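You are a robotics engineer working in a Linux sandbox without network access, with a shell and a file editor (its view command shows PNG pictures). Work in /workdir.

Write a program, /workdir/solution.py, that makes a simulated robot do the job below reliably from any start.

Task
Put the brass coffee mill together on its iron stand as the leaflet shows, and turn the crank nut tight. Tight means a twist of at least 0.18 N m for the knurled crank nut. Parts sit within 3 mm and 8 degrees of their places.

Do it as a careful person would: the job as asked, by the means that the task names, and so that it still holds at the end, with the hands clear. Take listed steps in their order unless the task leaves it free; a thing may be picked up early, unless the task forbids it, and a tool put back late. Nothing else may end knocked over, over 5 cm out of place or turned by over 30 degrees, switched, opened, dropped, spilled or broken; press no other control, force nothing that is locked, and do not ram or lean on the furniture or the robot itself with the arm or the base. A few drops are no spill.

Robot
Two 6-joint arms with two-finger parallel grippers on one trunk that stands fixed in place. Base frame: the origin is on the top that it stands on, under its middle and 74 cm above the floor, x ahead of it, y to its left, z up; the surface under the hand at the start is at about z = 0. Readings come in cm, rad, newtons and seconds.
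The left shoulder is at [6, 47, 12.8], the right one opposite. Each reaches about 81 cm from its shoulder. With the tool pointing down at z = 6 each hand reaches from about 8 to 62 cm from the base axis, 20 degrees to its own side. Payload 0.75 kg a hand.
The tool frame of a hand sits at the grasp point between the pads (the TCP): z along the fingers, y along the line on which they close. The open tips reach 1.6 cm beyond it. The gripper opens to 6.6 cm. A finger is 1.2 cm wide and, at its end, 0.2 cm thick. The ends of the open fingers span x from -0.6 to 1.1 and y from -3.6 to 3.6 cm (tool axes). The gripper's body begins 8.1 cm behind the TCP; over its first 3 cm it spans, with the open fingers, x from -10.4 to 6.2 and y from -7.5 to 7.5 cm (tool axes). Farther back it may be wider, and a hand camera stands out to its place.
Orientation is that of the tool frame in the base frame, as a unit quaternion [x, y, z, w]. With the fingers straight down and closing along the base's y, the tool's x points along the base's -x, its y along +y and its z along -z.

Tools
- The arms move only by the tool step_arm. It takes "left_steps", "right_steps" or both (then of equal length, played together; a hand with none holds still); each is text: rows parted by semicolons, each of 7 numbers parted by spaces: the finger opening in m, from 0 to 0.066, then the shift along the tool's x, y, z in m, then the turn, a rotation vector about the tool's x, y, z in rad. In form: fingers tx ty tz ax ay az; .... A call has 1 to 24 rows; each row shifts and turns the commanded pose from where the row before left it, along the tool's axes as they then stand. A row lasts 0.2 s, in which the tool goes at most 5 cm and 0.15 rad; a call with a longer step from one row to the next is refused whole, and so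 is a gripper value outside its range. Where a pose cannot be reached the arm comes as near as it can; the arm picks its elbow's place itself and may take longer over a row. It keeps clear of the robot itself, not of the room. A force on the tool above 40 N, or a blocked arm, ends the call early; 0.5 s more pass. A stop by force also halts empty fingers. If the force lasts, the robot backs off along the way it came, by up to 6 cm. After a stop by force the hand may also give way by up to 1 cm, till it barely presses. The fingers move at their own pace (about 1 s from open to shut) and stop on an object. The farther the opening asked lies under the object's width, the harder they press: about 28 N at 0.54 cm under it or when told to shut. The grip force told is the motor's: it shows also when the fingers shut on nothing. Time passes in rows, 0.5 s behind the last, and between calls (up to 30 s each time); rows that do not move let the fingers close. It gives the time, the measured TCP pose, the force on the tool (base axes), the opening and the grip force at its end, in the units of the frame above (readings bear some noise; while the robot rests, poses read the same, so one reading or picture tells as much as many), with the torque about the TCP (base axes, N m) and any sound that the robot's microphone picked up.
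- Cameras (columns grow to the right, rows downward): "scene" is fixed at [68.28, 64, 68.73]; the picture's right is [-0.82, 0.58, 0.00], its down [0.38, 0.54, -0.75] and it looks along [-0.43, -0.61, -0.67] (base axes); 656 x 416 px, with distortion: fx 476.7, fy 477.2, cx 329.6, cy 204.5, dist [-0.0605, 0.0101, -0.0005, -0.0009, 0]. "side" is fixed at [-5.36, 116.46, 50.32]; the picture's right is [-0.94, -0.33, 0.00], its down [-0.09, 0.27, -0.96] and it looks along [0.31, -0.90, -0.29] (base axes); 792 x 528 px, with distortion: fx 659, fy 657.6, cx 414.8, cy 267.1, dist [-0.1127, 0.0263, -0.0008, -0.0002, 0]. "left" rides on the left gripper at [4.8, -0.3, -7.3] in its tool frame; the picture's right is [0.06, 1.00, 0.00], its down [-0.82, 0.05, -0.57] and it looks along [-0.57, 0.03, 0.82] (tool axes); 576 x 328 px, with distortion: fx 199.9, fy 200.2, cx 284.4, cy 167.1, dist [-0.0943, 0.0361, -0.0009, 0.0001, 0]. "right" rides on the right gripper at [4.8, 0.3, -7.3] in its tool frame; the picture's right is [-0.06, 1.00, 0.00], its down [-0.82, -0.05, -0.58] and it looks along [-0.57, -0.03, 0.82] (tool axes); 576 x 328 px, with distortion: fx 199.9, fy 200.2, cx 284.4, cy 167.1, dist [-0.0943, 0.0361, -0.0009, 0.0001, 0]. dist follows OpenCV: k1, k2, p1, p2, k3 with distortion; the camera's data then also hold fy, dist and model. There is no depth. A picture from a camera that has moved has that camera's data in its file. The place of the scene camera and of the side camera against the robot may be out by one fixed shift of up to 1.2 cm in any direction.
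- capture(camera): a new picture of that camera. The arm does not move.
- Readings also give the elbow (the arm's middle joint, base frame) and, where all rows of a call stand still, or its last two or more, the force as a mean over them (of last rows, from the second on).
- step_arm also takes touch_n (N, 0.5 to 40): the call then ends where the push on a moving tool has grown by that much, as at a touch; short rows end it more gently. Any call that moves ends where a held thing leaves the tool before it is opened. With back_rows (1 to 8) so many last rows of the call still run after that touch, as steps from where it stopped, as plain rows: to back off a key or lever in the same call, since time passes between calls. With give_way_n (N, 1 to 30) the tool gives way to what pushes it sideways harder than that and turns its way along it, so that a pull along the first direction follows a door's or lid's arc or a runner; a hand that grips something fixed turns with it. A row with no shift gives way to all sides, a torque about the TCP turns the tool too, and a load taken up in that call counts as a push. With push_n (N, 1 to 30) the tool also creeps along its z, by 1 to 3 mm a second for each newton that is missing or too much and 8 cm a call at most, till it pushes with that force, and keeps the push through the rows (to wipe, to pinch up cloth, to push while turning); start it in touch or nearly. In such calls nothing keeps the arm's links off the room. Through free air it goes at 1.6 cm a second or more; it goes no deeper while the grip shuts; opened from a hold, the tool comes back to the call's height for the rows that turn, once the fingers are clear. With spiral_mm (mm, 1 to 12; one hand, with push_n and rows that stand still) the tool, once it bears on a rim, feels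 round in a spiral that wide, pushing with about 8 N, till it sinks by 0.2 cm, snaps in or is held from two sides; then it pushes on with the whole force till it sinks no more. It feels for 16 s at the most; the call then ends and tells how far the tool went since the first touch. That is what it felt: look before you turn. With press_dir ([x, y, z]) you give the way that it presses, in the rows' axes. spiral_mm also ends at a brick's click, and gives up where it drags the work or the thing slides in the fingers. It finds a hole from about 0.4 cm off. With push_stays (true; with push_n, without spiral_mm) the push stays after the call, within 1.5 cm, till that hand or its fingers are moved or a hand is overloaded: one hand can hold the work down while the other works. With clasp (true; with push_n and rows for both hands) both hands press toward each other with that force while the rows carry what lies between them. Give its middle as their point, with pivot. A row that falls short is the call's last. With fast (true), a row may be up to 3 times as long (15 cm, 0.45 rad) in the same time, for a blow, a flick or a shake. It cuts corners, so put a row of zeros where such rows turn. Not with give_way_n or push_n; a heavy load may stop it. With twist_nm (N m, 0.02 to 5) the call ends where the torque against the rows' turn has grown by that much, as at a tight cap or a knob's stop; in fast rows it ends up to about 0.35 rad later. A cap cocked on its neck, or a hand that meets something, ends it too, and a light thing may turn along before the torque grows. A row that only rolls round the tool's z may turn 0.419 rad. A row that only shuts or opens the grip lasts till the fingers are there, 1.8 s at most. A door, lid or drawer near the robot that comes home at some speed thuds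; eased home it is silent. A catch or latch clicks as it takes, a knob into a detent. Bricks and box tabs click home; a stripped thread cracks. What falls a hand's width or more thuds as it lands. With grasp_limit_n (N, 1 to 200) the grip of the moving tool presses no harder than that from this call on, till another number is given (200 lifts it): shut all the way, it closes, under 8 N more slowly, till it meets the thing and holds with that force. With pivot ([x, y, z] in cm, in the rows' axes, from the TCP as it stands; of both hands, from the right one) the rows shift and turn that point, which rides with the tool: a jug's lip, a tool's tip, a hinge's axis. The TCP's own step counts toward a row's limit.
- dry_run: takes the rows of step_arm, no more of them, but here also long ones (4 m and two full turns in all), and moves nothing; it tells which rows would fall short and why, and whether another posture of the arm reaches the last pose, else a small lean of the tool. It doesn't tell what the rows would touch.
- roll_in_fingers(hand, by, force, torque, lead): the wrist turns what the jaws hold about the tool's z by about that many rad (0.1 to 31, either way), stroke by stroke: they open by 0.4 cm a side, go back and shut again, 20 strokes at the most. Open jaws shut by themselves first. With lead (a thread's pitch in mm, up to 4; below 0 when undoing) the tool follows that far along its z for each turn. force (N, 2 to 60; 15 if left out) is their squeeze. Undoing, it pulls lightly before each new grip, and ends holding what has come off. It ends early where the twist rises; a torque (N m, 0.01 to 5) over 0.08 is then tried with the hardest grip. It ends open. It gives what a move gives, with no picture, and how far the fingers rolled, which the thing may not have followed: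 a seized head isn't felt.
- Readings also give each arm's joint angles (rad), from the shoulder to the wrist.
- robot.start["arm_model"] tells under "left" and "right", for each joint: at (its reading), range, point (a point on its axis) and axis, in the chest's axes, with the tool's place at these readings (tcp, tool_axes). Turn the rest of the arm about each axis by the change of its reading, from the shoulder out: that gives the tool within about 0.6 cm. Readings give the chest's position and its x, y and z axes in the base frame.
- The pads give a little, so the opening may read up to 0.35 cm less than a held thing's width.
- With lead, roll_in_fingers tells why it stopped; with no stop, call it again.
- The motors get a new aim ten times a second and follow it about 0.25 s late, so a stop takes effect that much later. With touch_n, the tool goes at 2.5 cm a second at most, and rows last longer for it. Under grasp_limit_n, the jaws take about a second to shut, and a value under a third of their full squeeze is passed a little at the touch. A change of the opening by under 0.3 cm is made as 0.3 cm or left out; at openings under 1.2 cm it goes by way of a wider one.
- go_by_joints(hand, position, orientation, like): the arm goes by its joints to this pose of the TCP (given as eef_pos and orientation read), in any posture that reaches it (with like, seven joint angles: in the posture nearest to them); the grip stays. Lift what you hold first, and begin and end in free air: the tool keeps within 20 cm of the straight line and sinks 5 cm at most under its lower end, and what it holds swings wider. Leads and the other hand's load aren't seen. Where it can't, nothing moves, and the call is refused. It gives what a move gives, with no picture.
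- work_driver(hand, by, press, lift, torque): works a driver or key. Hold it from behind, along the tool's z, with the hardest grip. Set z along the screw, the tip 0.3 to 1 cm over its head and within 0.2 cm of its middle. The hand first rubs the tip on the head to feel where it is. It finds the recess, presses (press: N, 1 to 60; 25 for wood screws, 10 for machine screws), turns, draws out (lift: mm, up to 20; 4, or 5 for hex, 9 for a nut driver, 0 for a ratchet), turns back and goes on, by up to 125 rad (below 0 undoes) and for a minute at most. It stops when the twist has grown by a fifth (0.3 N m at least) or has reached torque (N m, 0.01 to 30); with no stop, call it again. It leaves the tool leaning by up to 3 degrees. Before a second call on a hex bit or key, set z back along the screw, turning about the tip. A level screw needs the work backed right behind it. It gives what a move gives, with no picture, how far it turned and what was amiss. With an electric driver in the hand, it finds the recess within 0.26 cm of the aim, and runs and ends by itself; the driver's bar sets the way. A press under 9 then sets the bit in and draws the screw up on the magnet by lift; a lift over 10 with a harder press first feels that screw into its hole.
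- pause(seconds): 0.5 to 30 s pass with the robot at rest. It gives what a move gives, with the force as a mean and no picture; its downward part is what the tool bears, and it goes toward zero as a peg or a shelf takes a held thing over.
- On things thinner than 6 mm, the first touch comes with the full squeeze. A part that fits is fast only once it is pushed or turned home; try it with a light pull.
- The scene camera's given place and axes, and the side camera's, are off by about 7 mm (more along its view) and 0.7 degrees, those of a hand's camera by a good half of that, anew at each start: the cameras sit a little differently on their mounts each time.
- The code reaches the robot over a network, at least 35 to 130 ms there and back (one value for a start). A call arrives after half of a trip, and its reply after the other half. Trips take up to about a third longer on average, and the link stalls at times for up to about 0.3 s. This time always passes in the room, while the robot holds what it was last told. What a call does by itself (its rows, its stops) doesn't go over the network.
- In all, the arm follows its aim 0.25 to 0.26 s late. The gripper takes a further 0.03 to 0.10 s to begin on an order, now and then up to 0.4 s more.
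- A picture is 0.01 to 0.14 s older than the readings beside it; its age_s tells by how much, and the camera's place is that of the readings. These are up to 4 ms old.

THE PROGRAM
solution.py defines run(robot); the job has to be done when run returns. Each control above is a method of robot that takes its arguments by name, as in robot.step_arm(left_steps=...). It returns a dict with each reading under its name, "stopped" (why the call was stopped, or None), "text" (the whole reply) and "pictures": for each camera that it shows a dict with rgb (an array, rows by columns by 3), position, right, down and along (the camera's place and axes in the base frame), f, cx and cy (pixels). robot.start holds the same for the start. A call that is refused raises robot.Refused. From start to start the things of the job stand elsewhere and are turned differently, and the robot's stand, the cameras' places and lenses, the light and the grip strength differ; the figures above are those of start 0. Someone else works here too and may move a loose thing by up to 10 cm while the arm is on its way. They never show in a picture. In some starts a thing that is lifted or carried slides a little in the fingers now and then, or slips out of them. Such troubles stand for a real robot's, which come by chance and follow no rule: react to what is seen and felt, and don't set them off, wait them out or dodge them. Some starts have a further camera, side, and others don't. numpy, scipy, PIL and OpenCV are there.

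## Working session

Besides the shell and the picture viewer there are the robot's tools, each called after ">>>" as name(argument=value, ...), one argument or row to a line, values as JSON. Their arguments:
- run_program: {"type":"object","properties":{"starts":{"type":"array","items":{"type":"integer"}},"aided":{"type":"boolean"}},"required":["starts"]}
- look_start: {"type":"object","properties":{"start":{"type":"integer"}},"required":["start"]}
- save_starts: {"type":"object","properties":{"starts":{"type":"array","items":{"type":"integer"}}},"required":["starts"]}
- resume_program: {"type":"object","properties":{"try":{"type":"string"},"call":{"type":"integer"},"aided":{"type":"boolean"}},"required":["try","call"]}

Start 0 reads:
t: 0.0
left_eef_pos: [29.5, 19.6, 26.3]
left_orientation: [0.003, 1.0, 0.008, -0.007]
left_contact_force: [0.2, 0.5, 0.5]
left_wrist_torque: [-0.04, -0.02, 0.04]
left_width: 6.6
left_grip_force: 0.0
left_joint angles: [0.862, 0.026, 0.0, 1.422, 0.0, 1.714, 0.857]
left_elbow: [10.39, 41.91, 42.61]
right_eef_pos: [33.86, -9.38, 22.66]
right_orientation: [-0.004, 1.0, -0.009, -0.007]
right_contact_force: [0.5, -0.5, 0.6]
right_wrist_torque: [-0.01, 0.02, -0.02]
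right_width: 6.6
right_grip_force: 0.0
right_joint angles: [0.934, 0.419, 0.0, 0.988, 0.002, 1.756, 0.923]
right_elbow: [16.49, -32.79, 37.8]
chest position: [-0.02, 0.0, 12.8]
chest axes: [[1.0, -0.0002, 0.0], [0.0002, 1.0, 0.0], [0.0, 0.0, 1.0]]
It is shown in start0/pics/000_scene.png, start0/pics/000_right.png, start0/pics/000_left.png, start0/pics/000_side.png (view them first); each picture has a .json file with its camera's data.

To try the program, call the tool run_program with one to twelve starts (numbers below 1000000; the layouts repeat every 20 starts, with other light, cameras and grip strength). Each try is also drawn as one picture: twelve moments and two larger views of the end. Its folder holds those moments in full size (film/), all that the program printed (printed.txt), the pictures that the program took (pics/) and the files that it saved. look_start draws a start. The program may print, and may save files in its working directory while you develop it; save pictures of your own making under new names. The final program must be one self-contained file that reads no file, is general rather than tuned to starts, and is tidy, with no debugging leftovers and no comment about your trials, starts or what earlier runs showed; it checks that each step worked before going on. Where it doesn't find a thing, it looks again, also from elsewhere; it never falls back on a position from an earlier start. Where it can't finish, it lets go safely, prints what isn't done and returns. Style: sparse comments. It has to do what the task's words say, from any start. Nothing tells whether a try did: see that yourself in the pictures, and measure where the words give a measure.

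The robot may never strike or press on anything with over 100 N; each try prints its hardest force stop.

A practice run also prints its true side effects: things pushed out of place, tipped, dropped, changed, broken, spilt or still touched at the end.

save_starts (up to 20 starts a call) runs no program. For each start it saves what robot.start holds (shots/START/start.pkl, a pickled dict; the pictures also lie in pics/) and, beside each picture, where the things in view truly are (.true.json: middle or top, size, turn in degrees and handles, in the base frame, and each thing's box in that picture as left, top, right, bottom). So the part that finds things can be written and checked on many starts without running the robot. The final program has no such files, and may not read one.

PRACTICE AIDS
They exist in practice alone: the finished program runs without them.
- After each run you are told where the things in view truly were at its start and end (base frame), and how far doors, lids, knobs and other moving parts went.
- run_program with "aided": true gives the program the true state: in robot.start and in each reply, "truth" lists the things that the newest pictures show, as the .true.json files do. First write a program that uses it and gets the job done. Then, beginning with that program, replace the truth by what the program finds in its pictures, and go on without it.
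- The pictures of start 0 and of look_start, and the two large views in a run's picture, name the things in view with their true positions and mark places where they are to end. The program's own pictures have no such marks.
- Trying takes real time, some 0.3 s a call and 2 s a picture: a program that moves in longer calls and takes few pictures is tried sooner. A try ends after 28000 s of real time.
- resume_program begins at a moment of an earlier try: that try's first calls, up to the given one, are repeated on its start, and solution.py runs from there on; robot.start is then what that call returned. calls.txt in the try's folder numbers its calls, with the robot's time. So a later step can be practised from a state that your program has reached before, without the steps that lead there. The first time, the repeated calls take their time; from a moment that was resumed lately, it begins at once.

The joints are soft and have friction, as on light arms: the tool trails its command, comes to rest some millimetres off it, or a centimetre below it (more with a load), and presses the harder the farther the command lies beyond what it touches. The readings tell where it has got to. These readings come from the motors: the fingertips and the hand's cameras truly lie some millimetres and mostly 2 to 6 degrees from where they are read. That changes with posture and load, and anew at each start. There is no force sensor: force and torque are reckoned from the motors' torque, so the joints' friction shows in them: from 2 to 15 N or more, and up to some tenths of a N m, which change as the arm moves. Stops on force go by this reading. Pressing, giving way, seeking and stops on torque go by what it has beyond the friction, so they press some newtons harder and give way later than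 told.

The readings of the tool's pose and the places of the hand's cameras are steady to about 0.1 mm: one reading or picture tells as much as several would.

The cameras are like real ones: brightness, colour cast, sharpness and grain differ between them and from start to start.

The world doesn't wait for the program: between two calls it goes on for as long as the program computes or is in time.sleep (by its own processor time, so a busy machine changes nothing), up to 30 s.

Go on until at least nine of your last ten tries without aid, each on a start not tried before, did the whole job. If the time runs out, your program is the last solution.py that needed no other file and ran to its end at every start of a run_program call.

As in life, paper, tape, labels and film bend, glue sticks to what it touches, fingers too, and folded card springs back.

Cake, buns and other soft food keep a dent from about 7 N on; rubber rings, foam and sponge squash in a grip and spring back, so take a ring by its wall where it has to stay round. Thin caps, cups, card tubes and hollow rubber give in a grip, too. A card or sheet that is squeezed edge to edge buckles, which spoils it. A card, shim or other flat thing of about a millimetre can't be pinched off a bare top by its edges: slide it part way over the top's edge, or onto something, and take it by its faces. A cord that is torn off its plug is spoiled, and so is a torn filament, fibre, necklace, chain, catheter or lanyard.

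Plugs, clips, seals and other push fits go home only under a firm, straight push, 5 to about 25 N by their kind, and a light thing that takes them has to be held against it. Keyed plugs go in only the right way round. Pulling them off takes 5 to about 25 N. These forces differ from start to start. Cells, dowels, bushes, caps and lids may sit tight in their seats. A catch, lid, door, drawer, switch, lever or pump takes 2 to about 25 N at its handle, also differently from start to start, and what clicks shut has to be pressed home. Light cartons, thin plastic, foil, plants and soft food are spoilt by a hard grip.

```bash
cd /workdir; ls -laR . | head -50; for f in start0/pics/*.json; do echo $f; cat $f; echo; done; nproc; free -g; python3 -V; python3 -c "import cv2, numpy, scipy; print(cv2.__version__, numpy.__version__, scipy.__version__)"; pip list 2>/dev/null
```

```text
.:
total 16
drwxr-xr-x  4 agent agent 4096 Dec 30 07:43 .
drwxr-xr-x 22 root  root  4096 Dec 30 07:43 ..
drwxr-xr-x  2 agent agent 4096 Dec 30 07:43 pics
drwxr-xr-x  3 agent agent 4096 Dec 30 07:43 start0

./pics:
total 8
drwxr-xr-x 2 agent agent 4096 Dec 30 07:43 .
drwxr-xr-x 4 agent agent 4096 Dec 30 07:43 ..

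./start0:
total 12
drwxr-xr-x 3 agent agent 4096 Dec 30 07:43 .
drwxr-xr-x 4 agent agent 4096 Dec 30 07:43 ..
drwxr-xr-x 2 agent agent 4096 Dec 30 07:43 pics

./start0/pics:
total 1672
drwxr-xr-x 2 agent agent   4096 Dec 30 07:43 .
drwxr-xr-x 3 agent agent   4096 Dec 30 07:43 ..
-rw-r--r-- 1 agent agent    272 Jan  1  1970 000_left.json
-rw-r--r-- 1 agent agent 240390 Jan  1  1970 000_left.png
-rw-r--r-- 1 agent agent    273 Jan  1  1970 000_right.json
-rw-r--r-- 1 agent agent 288974 Jan  1  1970 000_right.png
-rw-r--r-- 1 agent agent    271 Jan  1  1970 000_scene.json
-rw-r--r-- 1 agent agent 462113 Jan  1  1970 000_scene.png
-rw-r--r-- 1 agent agent    276 Jan  1  1970 000_side.json
-rw-r--r-- 1 agent agent 688969 Jan  1  1970 000_side.png
start0/pics/000_left.json
{"position": [24.9, 19.24, 33.77], "right": [-0.0562, 0.9983, 0.0156], "down": [0.8242, 0.0376, 0.565], "along": [0.5635, 0.0447, -0.8249], "f": 199.9, "cx": 284.4, "cy": 167.1, "fy": 200.2, "dist": [-0.0943, 0.0361, -0.0009, 0.0001, 0], "model": "radial", "age_s": 0.034}
start0/pics/000_right.json
{"position": [29.13, -8.96, 30.08], "right": [0.0498, 0.9986, -0.0195], "down": [0.8243, -0.03, 0.5655], "along": [0.564, -0.0442, -0.8246], "f": 199.9, "cx": 284.4, "cy": 167.1, "fy": 200.2, "dist": [-0.0943, 0.0361, -0.0009, 0.0001, 0], "model": "radial", "age_s": 0.024}
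start0/pics/000_scene.json
{"position": [68.28, 64.0, 68.73], "right": [-0.817, 0.5766, 0.0], "down": [0.3836, 0.5435, -0.7466], "along": [-0.4305, -0.61, -0.6653], "f": 476.7, "cx": 329.6, "cy": 204.5, "fy": 477.2, "dist": [-0.0605, 0.0101, -0.0005, -0.0009, 0], "model": "radial", "age_s": 0.022}
start0/pics/000_side.json
{"position": [-5.36, 116.46, 50.32], "right": [-0.9448, -0.3276, 0.0], "down": [-0.0943, 0.272, -0.9577], "along": [0.3137, -0.9048, -0.2879], "f": 659.0, "cx": 414.8, "cy": 267.1, "fy": 657.6, "dist": [-0.1127, 0.0263, -0.0008, -0.0002, 0], "model": "radial", "age_s": 0.032}
2
               total        used        free      shared  buff/cache   available
Mem:               3           0           3           0           0           3
Swap:              0           0           0
Python 3.13.15
4.12.0 2.3.5 1.16.1
```

View /workdir/start0/pics/000_scene.png

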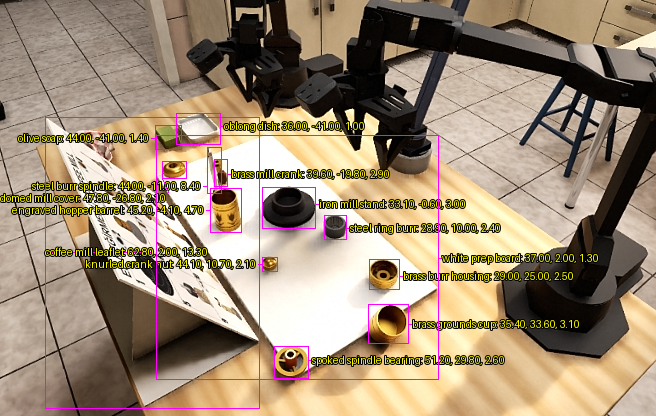

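View /workdir/start0/pics/000_right.png

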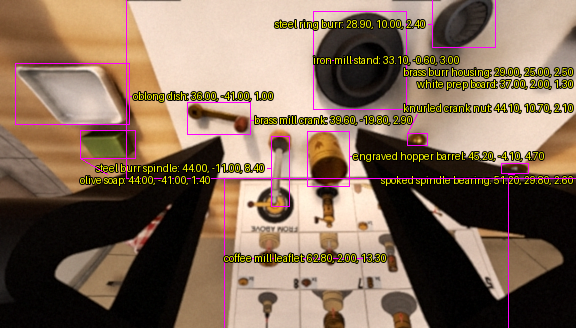

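View /workdir/start0/pics/000_left.png

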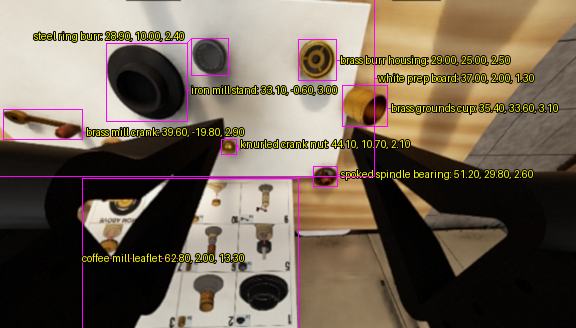

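View /workdir/start0/pics/000_side.png

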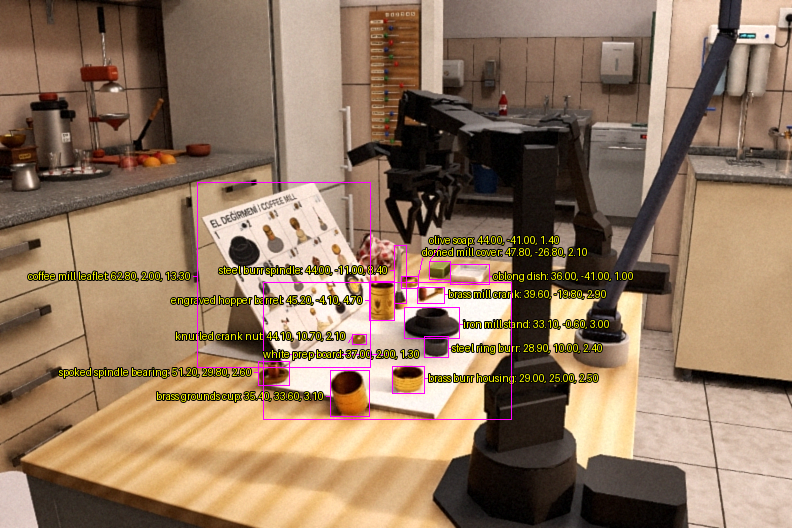

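>>> save_starts(
  starts=[0,1,2,3,4,5,6,7,8,9,10,11,12,13,14,15,16,17,18,19],
)

```text
shots/0: start.pkl, pics/000_scene.true.json, pics/000_right.true.json, pics/000_left.true.json, pics/000_side.true.json
shots/1: start.pkl, pics/000_scene.true.json, pics/000_right.true.json, pics/000_left.true.json, pics/000_side.true.json
shots/2: start.pkl, pics/000_scene.true.json, pics/000_right.true.json, pics/000_left.true.json, pics/000_side.true.json
shots/3: start.pkl, pics/000_scene.true.json, pics/000_right.true.json, pics/000_left.true.json, pics/000_side.true.json
shots/4: start.pkl, pics/000_scene.true.json, pics/000_right.true.json, pics/000_left.true.json, pics/000_side.true.json
shots/5: start.pkl, pics/000_scene.true.json, pics/000_right.true.json, pics/000_left.true.json, pics/000_side.true.json
shots/6: start.pkl, pics/000_scene.true.json, pics/000_right.true.json, pics/000_left.true.json, pics/000_side.true.json
shots/7: start.pkl, pics/000_scene.true.json, pics/000_right.true.json, pics/000_left.true.json, pics/000_side.true.json
shots/8: start.pkl, pics/000_scene.true.json, pics/000_right.true.json, pics/000_left.true.json, pics/000_side.true.json
shots/9: start.pkl, pics/000_scene.true.json, pics/000_right.true.json, pics/000_left.true.json, pics/000_side.true.json
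shots/10: start.pkl, pics/000_scene.true.json, pics/000_right.true.json, pics/000_left.true.json, pics/000_side.true.json
shots/11: start.pkl, pics/000_scene.true.json, pics/000_right.true.json, pics/000_left.true.json, pics/000_side.true.json
shots/12: start.pkl, pics/000_scene.true.json, pics/000_right.true.json, pics/000_left.true.json, pics/000_side.true.json
shots/13: start.pkl, pics/000_scene.true.json, pics/000_right.true.json, pics/000_left.true.json, pics/000_side.true.json
shots/14: start.pkl, pics/000_scene.true.json, pics/000_right.true.json, pics/000_left.true.json, pics/000_side.true.json
shots/15: start.pkl, pics/000_scene.true.json, pics/000_right.true.json, pics/000_left.true.json, pics/000_side.true.json
shots/16: start.pkl, pics/000_scene.true.json, pics/000_right.true.json, pics/000_left.true.json, pics/000_side.true.json
shots/17: start.pkl, pics/000_scene.true.json, pics/000_right.true.json, pics/000_left.true.json, pics/000_side.true.json
shots/18: start.pkl, pics/000_scene.true.json, pics/000_right.true.json, pics/000_left.true.json, pics/000_side.true.json
shots/19: start.pkl, pics/000_scene.true.json, pics/000_right.true.json, pics/000_left.true.json, pics/000_side.true.json
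```

```bash
cd /workdir; ls -R shots/0; cat shots/0/pics/000_scene.true.json; echo; python3 -c "
import pickle
d=pickle.load(open('shots/0/start.pkl','rb'))
for k,v in d.items():
    if k=='pictures':
        for c,p in v.items(): print(c,{a:(b.shape if a=='rgb' else b) for a,b in p.items()})
    else: print(k,':',v)
"
```

```text
shots/0:
pics
start.pkl

shots/0/pics:
000_left.json
000_left.png
000_left.true.json
000_right.json
000_right.png
000_right.true.json
000_scene.json
000_scene.png
000_scene.true.json
000_side.json
000_side.png
000_side.true.json
{"time_s": 0.0, "things": [{"name": "iron mill stand", "centre": [33.1, -0.6, 3.0], "size": [11.0, 11.0, 3.6], "yaw": -84.0, "tilt": 0, "foot_top_z": [1.2, 4.8], "box": [262, 187, 315, 228]}, {"name": "brass grounds cup", "centre": [35.4, 33.6, 3.1], "size": [5.1, 5.1, 4.8], "yaw": -32.0, "tilt": 23, "foot_top_z": [-0.4, 6.7], "box": [368, 304, 408, 343]}, {"name": "brass burr housing", "centre": [29.0, 25.0, 2.5], "size": [5.1, 5.1, 2.6], "yaw": -90.0, "tilt": 0, "foot_top_z": [1.2, 3.8], "box": [369, 259, 399, 289]}, {"name": "steel burr spindle", "centre": [44.0, -11.0, 8.4], "size": [2.8, 2.8, 13.7], "yaw": -90.0, "tilt": 0, "foot_top_z": [1.6, 15.3], "box": [207, 147, 221, 193]}, {"name": "steel ring burr", "centre": [28.9, 10.0, 2.4], "size": [4.4, 4.4, 2.4], "yaw": -45.0, "tilt": 0, "foot_top_z": [1.2, 3.6], "box": [324, 215, 346, 239]}, {"name": "engraved hopper barrel", "centre": [45.2, -4.1, 4.7], "size": [5.1, 5.1, 7.0], "yaw": -91.0, "tilt": 0, "foot_top_z": [1.2, 8.2], "box": [210, 188, 241, 232]}, {"name": "spoked spindle bearing", "centre": [51.2, 29.8, 2.6], "size": [5.1, 5.1, 2.8], "yaw": -41.0, "tilt": 0, "foot_top_z": [1.2, 4.0], "box": [274, 346, 308, 378]}, {"name": "domed mill cover", "centre": [47.8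, -26.8, 2.1], "size": [5.1, 5.1, 1.7], "yaw": 29.0, "tilt": 0, "foot_top_z": [1.2, 2.9], "box": [162, 161, 186, 178]}, {"name": "brass mill crank", "centre": [39.6, -19.8, 2.9], "size": [9.3, 2.1, 3.3], "yaw": 76.0, "tilt": 0, "foot_top_z": [1.2, 4.5], "box": [214, 159, 227, 186]}, {"name": "knurled crank nut", "centre": [44.1, 10.7, 2.1], "size": [2.6, 2.6, 1.8], "yaw": -113.0, "tilt": 0, "foot_top_z": [1.2, 3.0], "box": [262, 257, 277, 271]}, {"name": "white prep board", "centre": [37.0, 2.0, 1.3], "size": [60.0, 30.0, 2.6], "yaw": -90.0, "tilt": 0, "foot_top_z": [0.0, 2.6], "box": [156, 135, 438, 379]}, {"name": "coffee mill leaflet", "centre": [62.8, 2.0, 13.3], "size": [42.0, 19.3, 26.5], "yaw": -90.0, "tilt": 0, "foot_top_z": [0.0, 26.5], "box": [45, 117, 259, 408]}, {"name": "oblong dish", "centre": [36.0, -41.0, 1.0], "size": [11.0, 8.0, 2.0], "yaw": -90.0, "tilt": 0, "foot_top_z": [0.0, 2.0], "box": [176, 113, 220, 144]}, {"name": "olive soap", "centre": [44.0, -41.0, 1.4], "size": [6.6, 4.2, 2.8], "yaw": -90.0, "tilt": 0, "foot_top_z": [0.0, 2.8], "box": [155, 125, 181, 149]}]}
stopped : None
text : t: 0.0
left_eef_pos: [29.5, 19.6, 26.3]
left_orientation: [0.003, 1.0, 0.008, -0.007]
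left_contact_force: [0.2, 0.5, 0.5]
left_wrist_torque: [-0.04, -0.02, 0.04]
left_width: 6.6
left_grip_force: 0.0
left_joint angles: [0.862, 0.026, 0.0, 1.422, 0.0, 1.714, 0.857]
left_elbow: [10.39, 41.91, 42.61]
right_eef_pos: [33.86, -9.38, 22.66]
right_orientation: [-0.004, 1.0, -0.009, -0.007]
right_contact_force: [0.5, -0.5, 0.6]
right_wrist_torque: [-0.01, 0.02, -0.02]
right_width: 6.6
right_grip_force: 0.0
right_joint angles: [0.934, 0.419, 0.0, 0.988, 0.002, 1.756, 0.923]
right_elbow: [16.49, -32.79, 37.8]
chest position: [-0.02, 0.0, 12.8]
chest axes: [[1.0, -0.0002, 0.0], [0.0002, 1.0, 0.0], [0.0, 0.0, 1.0]]
t : 0.0
left_eef_pos : [29.5, 19.6, 26.3]
left_orientation : [0.003, 1.0, 0.008, -0.007]
left_contact_force : [0.2, 0.5, 0.5]
left_wrist_torque : [-0.04, -0.02, 0.04]
left_width : 6.6
left_grip_force : 0.0
left_joint angles : [0.862, 0.026, 0.0, 1.422, 0.0, 1.714, 0.857]
left_elbow : [10.39, 41.91, 42.61]
right_eef_pos : [33.86, -9.38, 22.66]
right_orientation : [-0.004, 1.0, -0.009, -0.007]
right_contact_force : [0.5, -0.5, 0.6]
right_wrist_torque : [-0.01, 0.02, -0.02]
right_width : 6.6
right_grip_force : 0.0
right_joint angles : [0.934, 0.419, 0.0, 0.988, 0.002, 1.756, 0.923]
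right_elbow : [16.49, -32.79, 37.8]
chest position : [-0.02, 0.0, 12.8]
chest axes : [[1.0, -0.0002, 0.0], [0.0002, 1.0, 0.0], [0.0, 0.0, 1.0]]
scene {'position': array([68.28, 64.  , 68.73]), 'right': array([-0.817 ,  0.5766,  0.    ]), 'down': array([ 0.3836,  0.5435, -0.7466]), 'along': array([-0.4305, -0.61  , -0.6653]), 'f': 476.7, 'cx': 329.6, 'cy': 204.5, 'fy': 477.2, 'dist': array([-0.0605,  0.0101, -0.0005, -0.0009,  0.    ]), 'model': 'radial', 'age_s': 0.022, 'rgb': (416, 656, 3)}
right {'position': array([29.13, -8.96, 30.08]), 'right': array([ 0.0498,  0.9986, -0.0195]), 'down': array([ 0.8243, -0.03  ,  0.5655]), 'along': array([ 0.564 , -0.0442, -0.8246]), 'f': 199.9, 'cx': 284.4, 'cy': 167.1, 'fy': 200.2, 'dist': array([-0.0943,  0.0361, -0.0009,  0.0001,  0.    ]), 'model': 'radial', 'age_s': 0.024, 'rgb': (328, 576, 3)}
left {'position': array([24.9 , 19.24, 33.77]), 'right': array([-0.0562,  0.9983,  0.0156]), 'down': array([0.8242, 0.0376, 0.565 ]), 'along': array([ 0.5635,  0.0447, -0.8249]), 'f': 199.9, 'cx': 284.4, 'cy': 167.1, 'fy': 200.2, 'dist': array([-0.0943,  0.0361, -0.0009,  0.0001,  0.    ]), 'model': 'radial', 'age_s': 0.034, 'rgb': (328, 576, 3)}
side {'position': array([ -5.36, 116.46,  50.32]), 'right': array([-0.9448, -0.3276,  0.    ]), 'down': array([-0.0943,  0.272 , -0.9577]), 'along': array([ 0.3137, -0.9048, -0.2879]), 'f': 659.0, 'cx': 414.8, 'cy': 267.1, 'fy': 657.6, 'dist': array([-0.1127,  0.0263, -0.0008, -0.0002,  0.    ]), 'model': 'radial', 'age_s': 0.032, 'rgb': (528, 792, 3)}
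arm_model : {'left': {'at': [0.86202, 0.02635, 0.0, 1.42227, 0.0007, 1.71479, 0.85643], 'range': [[-3.05433, 3.05433], [-1.81514, 1.22173], [0.0, 0.0], [0.03491, 3.10669], [-3.05433, 3.05433], [-1.8326, 2.19911], [-3.05433, 3.05433]], 'point': [[6.0, 47.0, -4.8], [6.0, 47.0, 0.0], [6.0, 47.0, 0.0], [10.39, 41.88, 29.84], [23.31, 26.81, 32.27], [29.77, 19.28, 33.49], [29.62, 19.45, 23.02]], 'axis': [[0.0, 0.0, -1.0], [0.7591, 0.6509, 0.0], [0.0, 0.0, 0.0], [0.7591, 0.6509, 0.0], [-0.6461, 0.7535, -0.1219], [0.7592, 0.6509, -0.0007], [0.0147, -0.0161, 0.9998]], 'slides': [False, False, False, False, False, False, False], 'tcp': [29.49, 19.6, 13.52], 'tool_axes': [[-0.9999, 0.0047, 0.014], [0.0049, 0.9999, 0.016], [-0.0139, 0.0161, -0.9998]]}, 'right': {'at': [0.93305, 0.41958, 0.0, 0.98855, 0.00122, 1.75598, 0.9238], 'range': [[-3.05433, 3.05433], [-1.81514, 1.22173], [0.0, 0.0], [0.03491, 3.10669], [-3.05433, 3.05433], [-1.8326, 2.19911], [-3.05433, 3.05433]], 'point': [[6.0, -47.0, -4.8], [6.0, -47.0, 0.0], [6.0, -47.0, 0.0], [16.51, -32.81, 24.98], [28.26, -16.96, 28.21], [34.14, -9.03, 29.83], [33.99, -9.21, 19.36]], 'axis': [[0.0, 0.0, 1.0], [-0.8034, 0.5954, 0.0], [0.0, 0.0, 0.0], [-0.8034, 0.5954, 0.0], [0.5875, 0.7928, 0.1619], [-0.8035, 0.5952, 0.0011], [-0.0143, -0.0174, -0.9997]], 'slides': [False, False, False, False, False, False, False], 'tcp': [33.86, -9.37, 9.86], 'tool_axes': [[-0.9999, -0.0085, 0.0136], [-0.0088, 0.9998, -0.0173], [-0.0135, -0.0174, -0.9998]]}}
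```

```bash
cd /workdir; python3 -c "
import json,pickle
for s in range(20):
    d=pickle.load(open(f'shots/{s}/start.pkl','rb'))
    print('== start',s, list(d['pictures']), d['left_eef_pos'], d['right_eef_pos'], d['chest position'], d['arm_model']['left']['point'][0], d['pictures']['scene']['position'], d['pictures']['scene']['rgb'].shape, d['pictures']['left']['rgb'].shape, d['pictures']['left']['f'])
    T={}
    for c in d['pictures']:
        for t in json.load(open(f'shots/{s}/pics/000_{c}.true.json'))['things']:
            T[t['name']]=t
    for n,t in T.items():
        print('  %-26s'%n,t['centre'],t['size'],t['yaw'],t['tilt'],t['foot_top_z'], {k:v for k,v in t.items() if k not in('name','centre','size','yaw','tilt','foot_top_z','box')} or '')
"
```

```text
== start 0 ['scene', 'right', 'left', 'side'] [29.5, 19.6, 26.3] [33.86, -9.38, 22.66] [-0.02, 0.0, 12.8] [6.0, 47.0, -4.8] [68.28 64.   68.73] (416, 656, 3) (328, 576, 3) 199.9
  iron mill stand            [33.1, -0.6, 3.0] [11.0, 11.0, 3.6] -84.0 0 [1.2, 4.8] 
  brass grounds cup          [35.4, 33.6, 3.1] [5.1, 5.1, 4.8] -32.0 23 [-0.4, 6.7] 
  brass burr housing         [29.0, 25.0, 2.5] [5.1, 5.1, 2.6] -90.0 0 [1.2, 3.8] 
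  steel burr spindle         [44.0, -11.0, 8.4] [2.8, 2.8, 13.7] -90.0 0 [1.6, 15.3] 
  steel ring burr            [28.9, 10.0, 2.4] [4.4, 4.4, 2.4] -45.0 0 [1.2, 3.6] 
  engraved hopper barrel     [45.2, -4.1, 4.7] [5.1, 5.1, 7.0] -91.0 0 [1.2, 8.2] 
  spoked spindle bearing     [51.2, 29.8, 2.6] [5.1, 5.1, 2.8] -41.0 0 [1.2, 4.0] 
  domed mill cover           [47.8, -26.8, 2.1] [5.1, 5.1, 1.7] 29.0 0 [1.2, 2.9] 
  brass mill crank           [39.6, -19.8, 2.9] [9.3, 2.1, 3.3] 76.0 0 [1.2, 4.5] 
  knurled crank nut          [44.1, 10.7, 2.1] [2.6, 2.6, 1.8] -113.0 0 [1.2, 3.0] 
  white prep board           [37.0, 2.0, 1.3] [60.0, 30.0, 2.6] -90.0 0 [0.0, 2.6] 
  coffee mill leaflet        [62.8, 2.0, 13.3] [42.0, 19.3, 26.5] -90.0 0 [0.0, 26.5] 
  oblong dish                [36.0, -41.0, 1.0] [11.0, 8.0, 2.0] -90.0 0 [0.0, 2.0] 
  olive soap                 [44.0, -41.0, 1.4] [6.6, 4.2, 2.8] -90.0 0 [0.0, 2.8] 
== start 1 ['scene', 'right', 'left', 'side'] [27.85, 21.93, 31.14] [34.34, -7.47, 22.51] [0.01, 0.0, 12.79] [6.0, 47.0, -4.8] [89.95 17.76 73.4 ] (416, 656, 3) (328, 576, 3) 199.9
  iron mill stand            [34.0, 2.0, 3.0] [11.0, 11.0, 3.6] -90.0 0 [1.2, 4.8] 
  brass grounds cup          [25.5, 13.5, 3.6] [5.1, 5.1, 4.8] 100.0 0 [1.2, 6.0] 
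  brass burr housing         [29.0, 25.0, 2.5] [5.1, 5.1, 2.6] -90.0 0 [1.2, 3.8] 
  steel burr spindle         [44.0, -11.0, 8.4] [2.8, 2.8, 13.7] -90.0 0 [1.6, 15.3] 
  steel ring burr            [20.2, 6.1, 1.8] [4.4, 4.4, 2.4] -132.0 20 [-0.4, 4.0] 
  engraved hopper barrel     [40.3, 20.2, 4.7] [5.1, 5.1, 7.0] 79.0 0 [1.2, 8.2] 
  spoked spindle bearing     [47.5, 30.9, 2.6] [5.1, 5.1, 2.8] -106.0 0 [1.2, 4.0] 
  domed mill cover           [37.4, -20.1, 2.1] [5.1, 5.1, 1.7] 120.0 0 [1.2, 2.9] 
  brass mill crank           [48.2, -21.2, 2.9] [9.3, 2.1, 3.3] 63.0 0 [1.2, 4.5] 
  knurled crank nut          [44.6, 11.6, 2.1] [2.6, 2.6, 1.8] 179.0 0 [1.2, 3.0] 
  white prep board           [37.0, 2.0, 1.3] [60.0, 30.0, 2.6] -90.0 0 [0.0, 2.6] 
  coffee mill leaflet        [62.8, 2.0, 13.3] [42.0, 19.3, 26.5] -90.0 0 [0.0, 26.5] 
  oblong dish                [36.0, -41.0, 1.0] [11.0, 8.0, 2.0] -90.0 0 [0.0, 2.0] 
  olive soap                 [44.0, -41.0, 1.4] [6.6, 4.2, 2.8] -90.0 0 [0.0, 2.8] 
== start 2 ['scene', 'right', 'left', 'side'] [31.73, 15.43, 22.64] [32.56, -13.42, 26.05] [-0.0, -0.01, 12.8] [6.0, 47.0, -4.8] [-16.06  34.74  79.54] (416, 656, 3) (328, 576, 3) 199.9
  iron mill stand            [34.0, -8.0, 3.0] [11.0, 11.0, 3.6] -90.0 0 [1.2, 4.8] 
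  brass grounds cup          [34.1, 7.4, 3.6] [5.1, 5.1, 4.8] -51.0 0 [1.2, 6.0] 
  brass burr housing         [29.0, 15.0, 2.5] [5.1, 5.1, 2.6] -90.0 0 [1.2, 3.8] 
  steel burr spindle         [44.0, -21.0, 8.4] [2.8, 2.8, 13.7] -90.0 0 [1.6, 15.3] 
  steel ring burr            [21.1, -1.4, 2.1] [4.4, 4.4, 2.4] 142.0 30 [-0.5, 4.6] 
  engraved hopper barrel     [46.7, 0.5, 4.7] [5.1, 5.1, 7.0] -47.0 0 [1.2, 8.2] 
  spoked spindle bearing     [40.6, 23.2, 2.2] [5.1, 5.1, 2.8] 6.0 26 [-0.3, 4.7] 
  domed mill cover           [29.0, -31.0, 2.1] [5.1, 5.1, 1.7] -90.0 0 [1.2, 2.9] 
  brass mill crank           [42.2, -28.4, 2.9] [9.3, 2.1, 3.3] 65.0 0 [1.2, 4.5] 
  knurled crank nut          [47.3, -6.0, 2.1] [2.6, 2.6, 1.8] -174.0 0 [1.2, 3.0] 
  white prep board           [37.0, -8.0, 1.3] [60.0, 30.0, 2.6] -90.0 0 [0.0, 2.6] 
  coffee mill leaflet        [62.8, -8.0, 13.3] [42.0, 19.3, 26.5] -90.0 0 [0.0, 26.5] 
== start 3 ['scene', 'right', 'left', 'side'] [32.72, 13.54, 26.31] [33.2, -11.61, 22.59] [0.0, 0.01, 12.8] [6.0, 47.0, -4.8] [64.34 50.11 59.36] (416, 656, 3) (328, 576, 3) 199.9
  iron mill stand            [29.0, -3.0, 3.0] [11.0, 11.0, 3.6] -90.0 0 [1.2, 4.8] 
  brass grounds cup          [21.7, 12.3, 3.6] [5.1, 5.1, 4.8] -41.0 0 [1.2, 6.0] 
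  brass burr housing         [24.0, 20.0, 2.5] [5.1, 5.1, 2.6] -90.0 0 [1.2, 3.8] 
  steel burr spindle         [39.0, -16.0, 8.4] [2.8, 2.8, 13.7] -90.0 0 [1.6, 15.3] 
  steel ring burr            [18.7, -8.8, 2.4] [4.4, 4.4, 2.4] -43.0 0 [1.2, 3.6] 
  engraved hopper barrel     [42.4, -3.8, 4.7] [5.1, 5.1, 7.0] -88.0 0 [1.2, 8.2] 
  spoked spindle bearing     [37.4, 20.6, 2.6] [5.1, 5.1, 2.8] -54.0 0 [1.2, 4.0] 
  domed mill cover           [24.0, -26.0, 2.1] [5.1, 5.1, 1.7] -90.0 0 [1.2, 2.9] 
  brass mill crank           [38.6, -24.5, 2.9] [9.3, 2.1, 3.3] 0.0 0 [1.2, 4.5] 
  knurled crank nut          [34.1, -11.7, 2.1] [2.6, 2.6, 1.8] -105.0 0 [1.2, 3.0] 
  white prep board           [32.0, -3.0, 1.3] [60.0, 30.0, 2.6] -90.0 0 [0.0, 2.6] 
  coffee mill leaflet        [58.3, -4.5, 13.3] [42.0, 19.3, 26.5] -90.0 0 [0.0, 26.5] 
  olive soap                 [39.0, -46.0, 1.4] [6.6, 4.2, 2.8] -90.0 0 [0.0, 2.8] 
  oblong dish                [31.0, -46.0, 1.0] [11.0, 8.0, 2.0] -90.0 0 [0.0, 2.0] 
== start 4 ['scene', 'right', 'left', 'side'] [42.32, 36.82, 22.77] [28.67, -2.72, 26.52] [-0.02, -0.01, 12.79] [6.0, 47.0, -4.8] [75.02 18.   86.05] (416, 656, 3) (328, 576, 3) 199.9
  iron mill stand            [21.1, 1.2, 3.0] [11.0, 11.0, 3.6] -136.0 0 [1.2, 4.8] 
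  brass grounds cup          [22.7, 16.2, 3.6] [5.1, 5.1, 4.8] 74.0 0 [1.2, 6.0] 
  brass burr housing         [19.0, 25.0, 2.5] [5.1, 5.1, 2.6] -90.0 0 [1.2, 3.8] 
  steel burr spindle         [34.0, -11.0, 8.4] [2.8, 2.8, 13.7] -90.0 0 [1.6, 15.3] 
  steel ring burr            [19.0, -11.0, 2.4] [4.4, 4.4, 2.4] -90.0 0 [1.2, 3.6] 
  engraved hopper barrel     [36.0, 11.2, 4.7] [5.1, 5.1, 7.0] -15.0 0 [1.2, 8.2] 
  spoked spindle bearing     [33.7, 34.3, 1.7] [5.1, 5.1, 2.8] -91.0 8 [-0.1, 3.4] 
  domed mill cover           [41.4, -25.2, 2.1] [5.1, 5.1, 1.7] 116.0 0 [1.2, 2.9] 
  brass mill crank           [37.0, -2.3, 2.9] [9.3, 2.1, 3.3] 29.0 0 [1.2, 4.5] 
  knurled crank nut          [28.6, -13.0, 2.1] [2.6, 2.6, 1.8] 61.0 0 [1.2, 3.0] 
  white prep board           [27.0, 2.0, 1.3] [60.0, 30.0, 2.6] -90.0 0 [0.0, 2.6] 
  coffee mill leaflet        [52.8, 2.0, 13.3] [42.0, 19.3, 26.5] -90.0 0 [0.0, 26.5] 
== start 5 ['scene', 'right', 'left', 'side'] [31.48, 16.16, 22.67] [34.27, -7.68, 22.5] [-0.0, 0.04, 12.78] [6.0, 47.0, -4.8] [102.02   7.98 109.7 ] (416, 656, 3) (328, 576, 3) 199.9
  iron mill stand            [29.0, -3.0, 3.0] [11.0, 11.0, 3.6] -90.0 0 [1.2, 4.8] 
  brass grounds cup          [25.1, 13.2, 3.6] [5.1, 5.1, 4.8] -177.0 0 [1.2, 6.0] 
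  brass burr housing         [14.7, 15.9, 1.5] [5.1, 5.1, 2.6] -84.0 5 [-0.1, 3.0] 
  steel burr spindle         [39.0, -16.0, 8.4] [2.8, 2.8, 13.7] -90.0 0 [1.6, 15.3] 
  steel ring burr            [17.7, 1.8, 2.4] [4.4, 4.4, 2.4] 51.0 0 [1.2, 3.6] 
  engraved hopper barrel     [41.9, -4.6, 4.7] [5.1, 5.1, 7.0] 13.0 0 [1.2, 8.2] 
  spoked spindle bearing     [42.3, 24.8, 2.6] [5.1, 5.1, 2.8] -69.0 0 [1.2, 4.0] 
  domed mill cover           [42.9, -32.3, 2.1] [5.1, 5.1, 1.7] 57.0 0 [1.2, 2.9] 
  brass mill crank           [35.9, -23.4, 2.9] [9.3, 2.1, 3.3] 38.0 0 [1.2, 4.5] 
  knurled crank nut          [43.5, 4.5, 2.1] [2.6, 2.6, 1.8] -2.0 0 [1.2, 3.0] 
  white prep board           [32.0, -3.0, 1.3] [60.0, 30.0, 2.6] -90.0 0 [0.0, 2.6] 
  coffee mill leaflet        [57.8, -3.0, 13.3] [42.0, 19.3, 26.5] -90.0 0 [0.0, 26.5] 
  olive soap                 [39.0, -46.0, 1.4] [6.6, 4.2, 2.8] -90.0 0 [0.0, 2.8] 
  oblong dish                [31.0, -46.0, 1.0] [11.0, 8.0, 2.0] -90.0 0 [0.0, 2.0] 
== start 6 ['scene', 'right', 'left', 'side'] [40.49, 33.56, 25.04] [34.22, -7.92, 22.64] [-0.01, -0.01, 12.81] [6.0, 47.0, -4.8] [-11.59  46.53  86.57] (416, 656, 3) (328, 576, 3) 199.9
  iron mill stand            [22.7, -0.7, 3.0] [11.0, 11.0, 3.6] 93.0 0 [1.2, 4.8] 
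  brass grounds cup          [15.9, 12.2, 3.6] [5.1, 5.1, 4.8] -114.0 0 [1.2, 6.0] 
  brass burr housing         [19.0, 20.0, 2.5] [5.1, 5.1, 2.6] -90.0 0 [1.2, 3.8] 
  steel burr spindle         [34.0, -16.0, 8.4] [2.8, 2.8, 13.7] -90.0 0 [1.6, 15.3] 
  steel ring burr            [10.0, -5.3, 1.8] [4.4, 4.4, 2.4] -30.0 19 [-0.3, 3.9] 
  engraved hopper barrel     [35.2, 6.5, 4.7] [5.1, 5.1, 7.0] 168.0 0 [1.2, 8.2] 
  spoked spindle bearing     [38.0, 28.3, 2.1] [5.1, 5.1, 2.8] -28.0 24 [-0.6, 4.8] 
  domed mill cover           [22.7, -24.4, 2.1] [5.1, 5.1, 1.7] -179.0 0 [1.2, 2.9] 
  brass mill crank           [36.6, -3.3, 2.9] [9.3, 2.1, 3.3] -176.0 0 [1.2, 4.5] 
  knurled crank nut          [25.5, -12.4, 2.1] [2.6, 2.6, 1.8] 8.0 0 [1.2, 3.0] 
  coffee mill leaflet        [52.8, -3.0, 13.3] [42.0, 19.3, 26.5] -90.0 0 [0.0, 26.5] 
  white prep board           [27.0, -3.0, 1.3] [60.0, 30.0, 2.6] -90.0 0 [0.0, 2.6] 
  olive soap                 [34.0, -46.0, 1.4] [6.6, 4.2, 2.8] -90.0 0 [0.0, 2.8] 
  oblong dish                [26.0, -46.0, 1.0] [11.0, 8.0, 2.0] -90.0 0 [0.0, 2.0] 
== start 7 ['scene', 'right', 'left', 'side'] [31.79, 15.34, 22.63] [32.59, -13.52, 26.98] [-0.0, 0.01, 12.82] [6.0, 47.0, -4.8] [63.47 35.37 82.2 ] (416, 656, 3) (328, 576, 3) 199.9
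  iron mill stand            [34.0, -8.0, 3.0] [11.0, 11.0, 3.6] -90.0 0 [1.2, 4.8] 
  brass grounds cup          [34.5, 21.9, 3.6] [5.1, 5.1, 4.8] -81.0 0 [1.2, 6.0] 
  brass burr housing         [29.0, 15.0, 2.5] [5.1, 5.1, 2.6] -90.0 0 [1.2, 3.8] 
  steel burr spindle         [44.0, -21.0, 8.4] [2.8, 2.8, 13.7] -90.0 0 [1.6, 15.3] 
  steel ring burr            [24.2, -13.3, 2.4] [4.4, 4.4, 2.4] -9.0 0 [1.2, 3.6] 
  engraved hopper barrel     [42.4, 12.1, 4.7] [5.1, 5.1, 7.0] 176.0 0 [1.2, 8.2] 
  spoked spindle bearing     [44.1, 20.3, 2.6] [5.1, 5.1, 2.8] -73.0 0 [1.2, 4.0] 
  domed mill cover           [32.8, -24.2, 2.1] [5.1, 5.1, 1.7] -83.0 0 [1.2, 2.9] 
  brass mill crank           [43.7, -11.4, 2.9] [9.3, 2.1, 3.3] 89.0 0 [1.2, 4.5] 
  knurled crank nut          [38.5, 1.2, 2.1] [2.6, 2.6, 1.8] -104.0 0 [1.2, 3.0] 
  white prep board           [37.0, -8.0, 1.3] [60.0, 30.0, 2.6] -90.0 0 [0.0, 2.6] 
  coffee mill leaflet        [63.3, -8.4, 13.3] [42.0, 19.3, 26.5] -90.0 0 [0.0, 26.5] 
== start 8 ['scene', 'right', 'left', 'side'] [33.25, 11.82, 25.67] [35.09, -22.65, 22.75] [-0.0, -0.0, 12.81] [6.0, 47.0, -4.8] [ -1.91 -70.45 115.49] (416, 656, 3) (328, 576, 3) 199.9
  iron mill stand            [34.0, -8.0, 3.0] [11.0, 11.0, 3.6] -90.0 0 [1.2, 4.8] 
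  brass grounds cup          [33.5, 6.1, 3.6] [5.1, 5.1, 4.8] -76.0 0 [1.2, 6.0] 
  brass burr housing         [26.2, 10.5, 2.5] [5.1, 5.1, 2.6] 93.0 0 [1.2, 3.8] 
  steel burr spindle         [44.0, -21.0, 8.4] [2.8, 2.8, 13.7] -90.0 0 [1.6, 15.3] 
  steel ring burr            [23.1, -12.6, 2.4] [4.4, 4.4, 2.4] -61.0 0 [1.2, 3.6] 
  engraved hopper barrel     [45.1, 9.2, 4.7] [5.1, 5.1, 7.0] 85.0 0 [1.2, 8.2] 
  spoked spindle bearing     [39.0, 22.9, 2.3] [5.1, 5.1, 2.8] 139.0 32 [-0.8, 5.4] 
  domed mill cover           [29.0, -31.0, 2.1] [5.1, 5.1, 1.7] -90.0 0 [1.2, 2.9] 
  brass mill crank           [46.5, -30.4, 2.9] [9.3, 2.1, 3.3] 20.0 0 [1.2, 4.5] 
  knurled crank nut          [45.4, -11.1, 2.1] [2.6, 2.6, 1.8] -17.0 0 [1.2, 3.0] 
  white prep board           [37.0, -8.0, 1.3] [60.0, 30.0, 2.6] -90.0 0 [0.0, 2.6] 
  coffee mill leaflet        [62.8, -8.0, 13.3] [42.0, 19.3, 26.5] -90.0 0 [0.0, 26.5] 
  oblong dish                [36.0, -51.0, 1.0] [11.0, 8.0, 2.0] -90.0 0 [0.0, 2.0] 
  olive soap                 [44.0, -51.0, 1.4] [6.6, 4.2, 2.8] -90.0 0 [0.0, 2.8] Traceback (most recent call last):
  File "<string>", line 11, in <module>
    print('  %-26s'%n,t['centre'],t['size'],t['yaw'],t['tilt'],t['foot_top_z'], {k:v for k,v in t.items() if k not in('name','centre','size','yaw','tilt','foot_top_z','box')} or '')
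                                  ~^^^^^^^^
KeyError: 'size'
```

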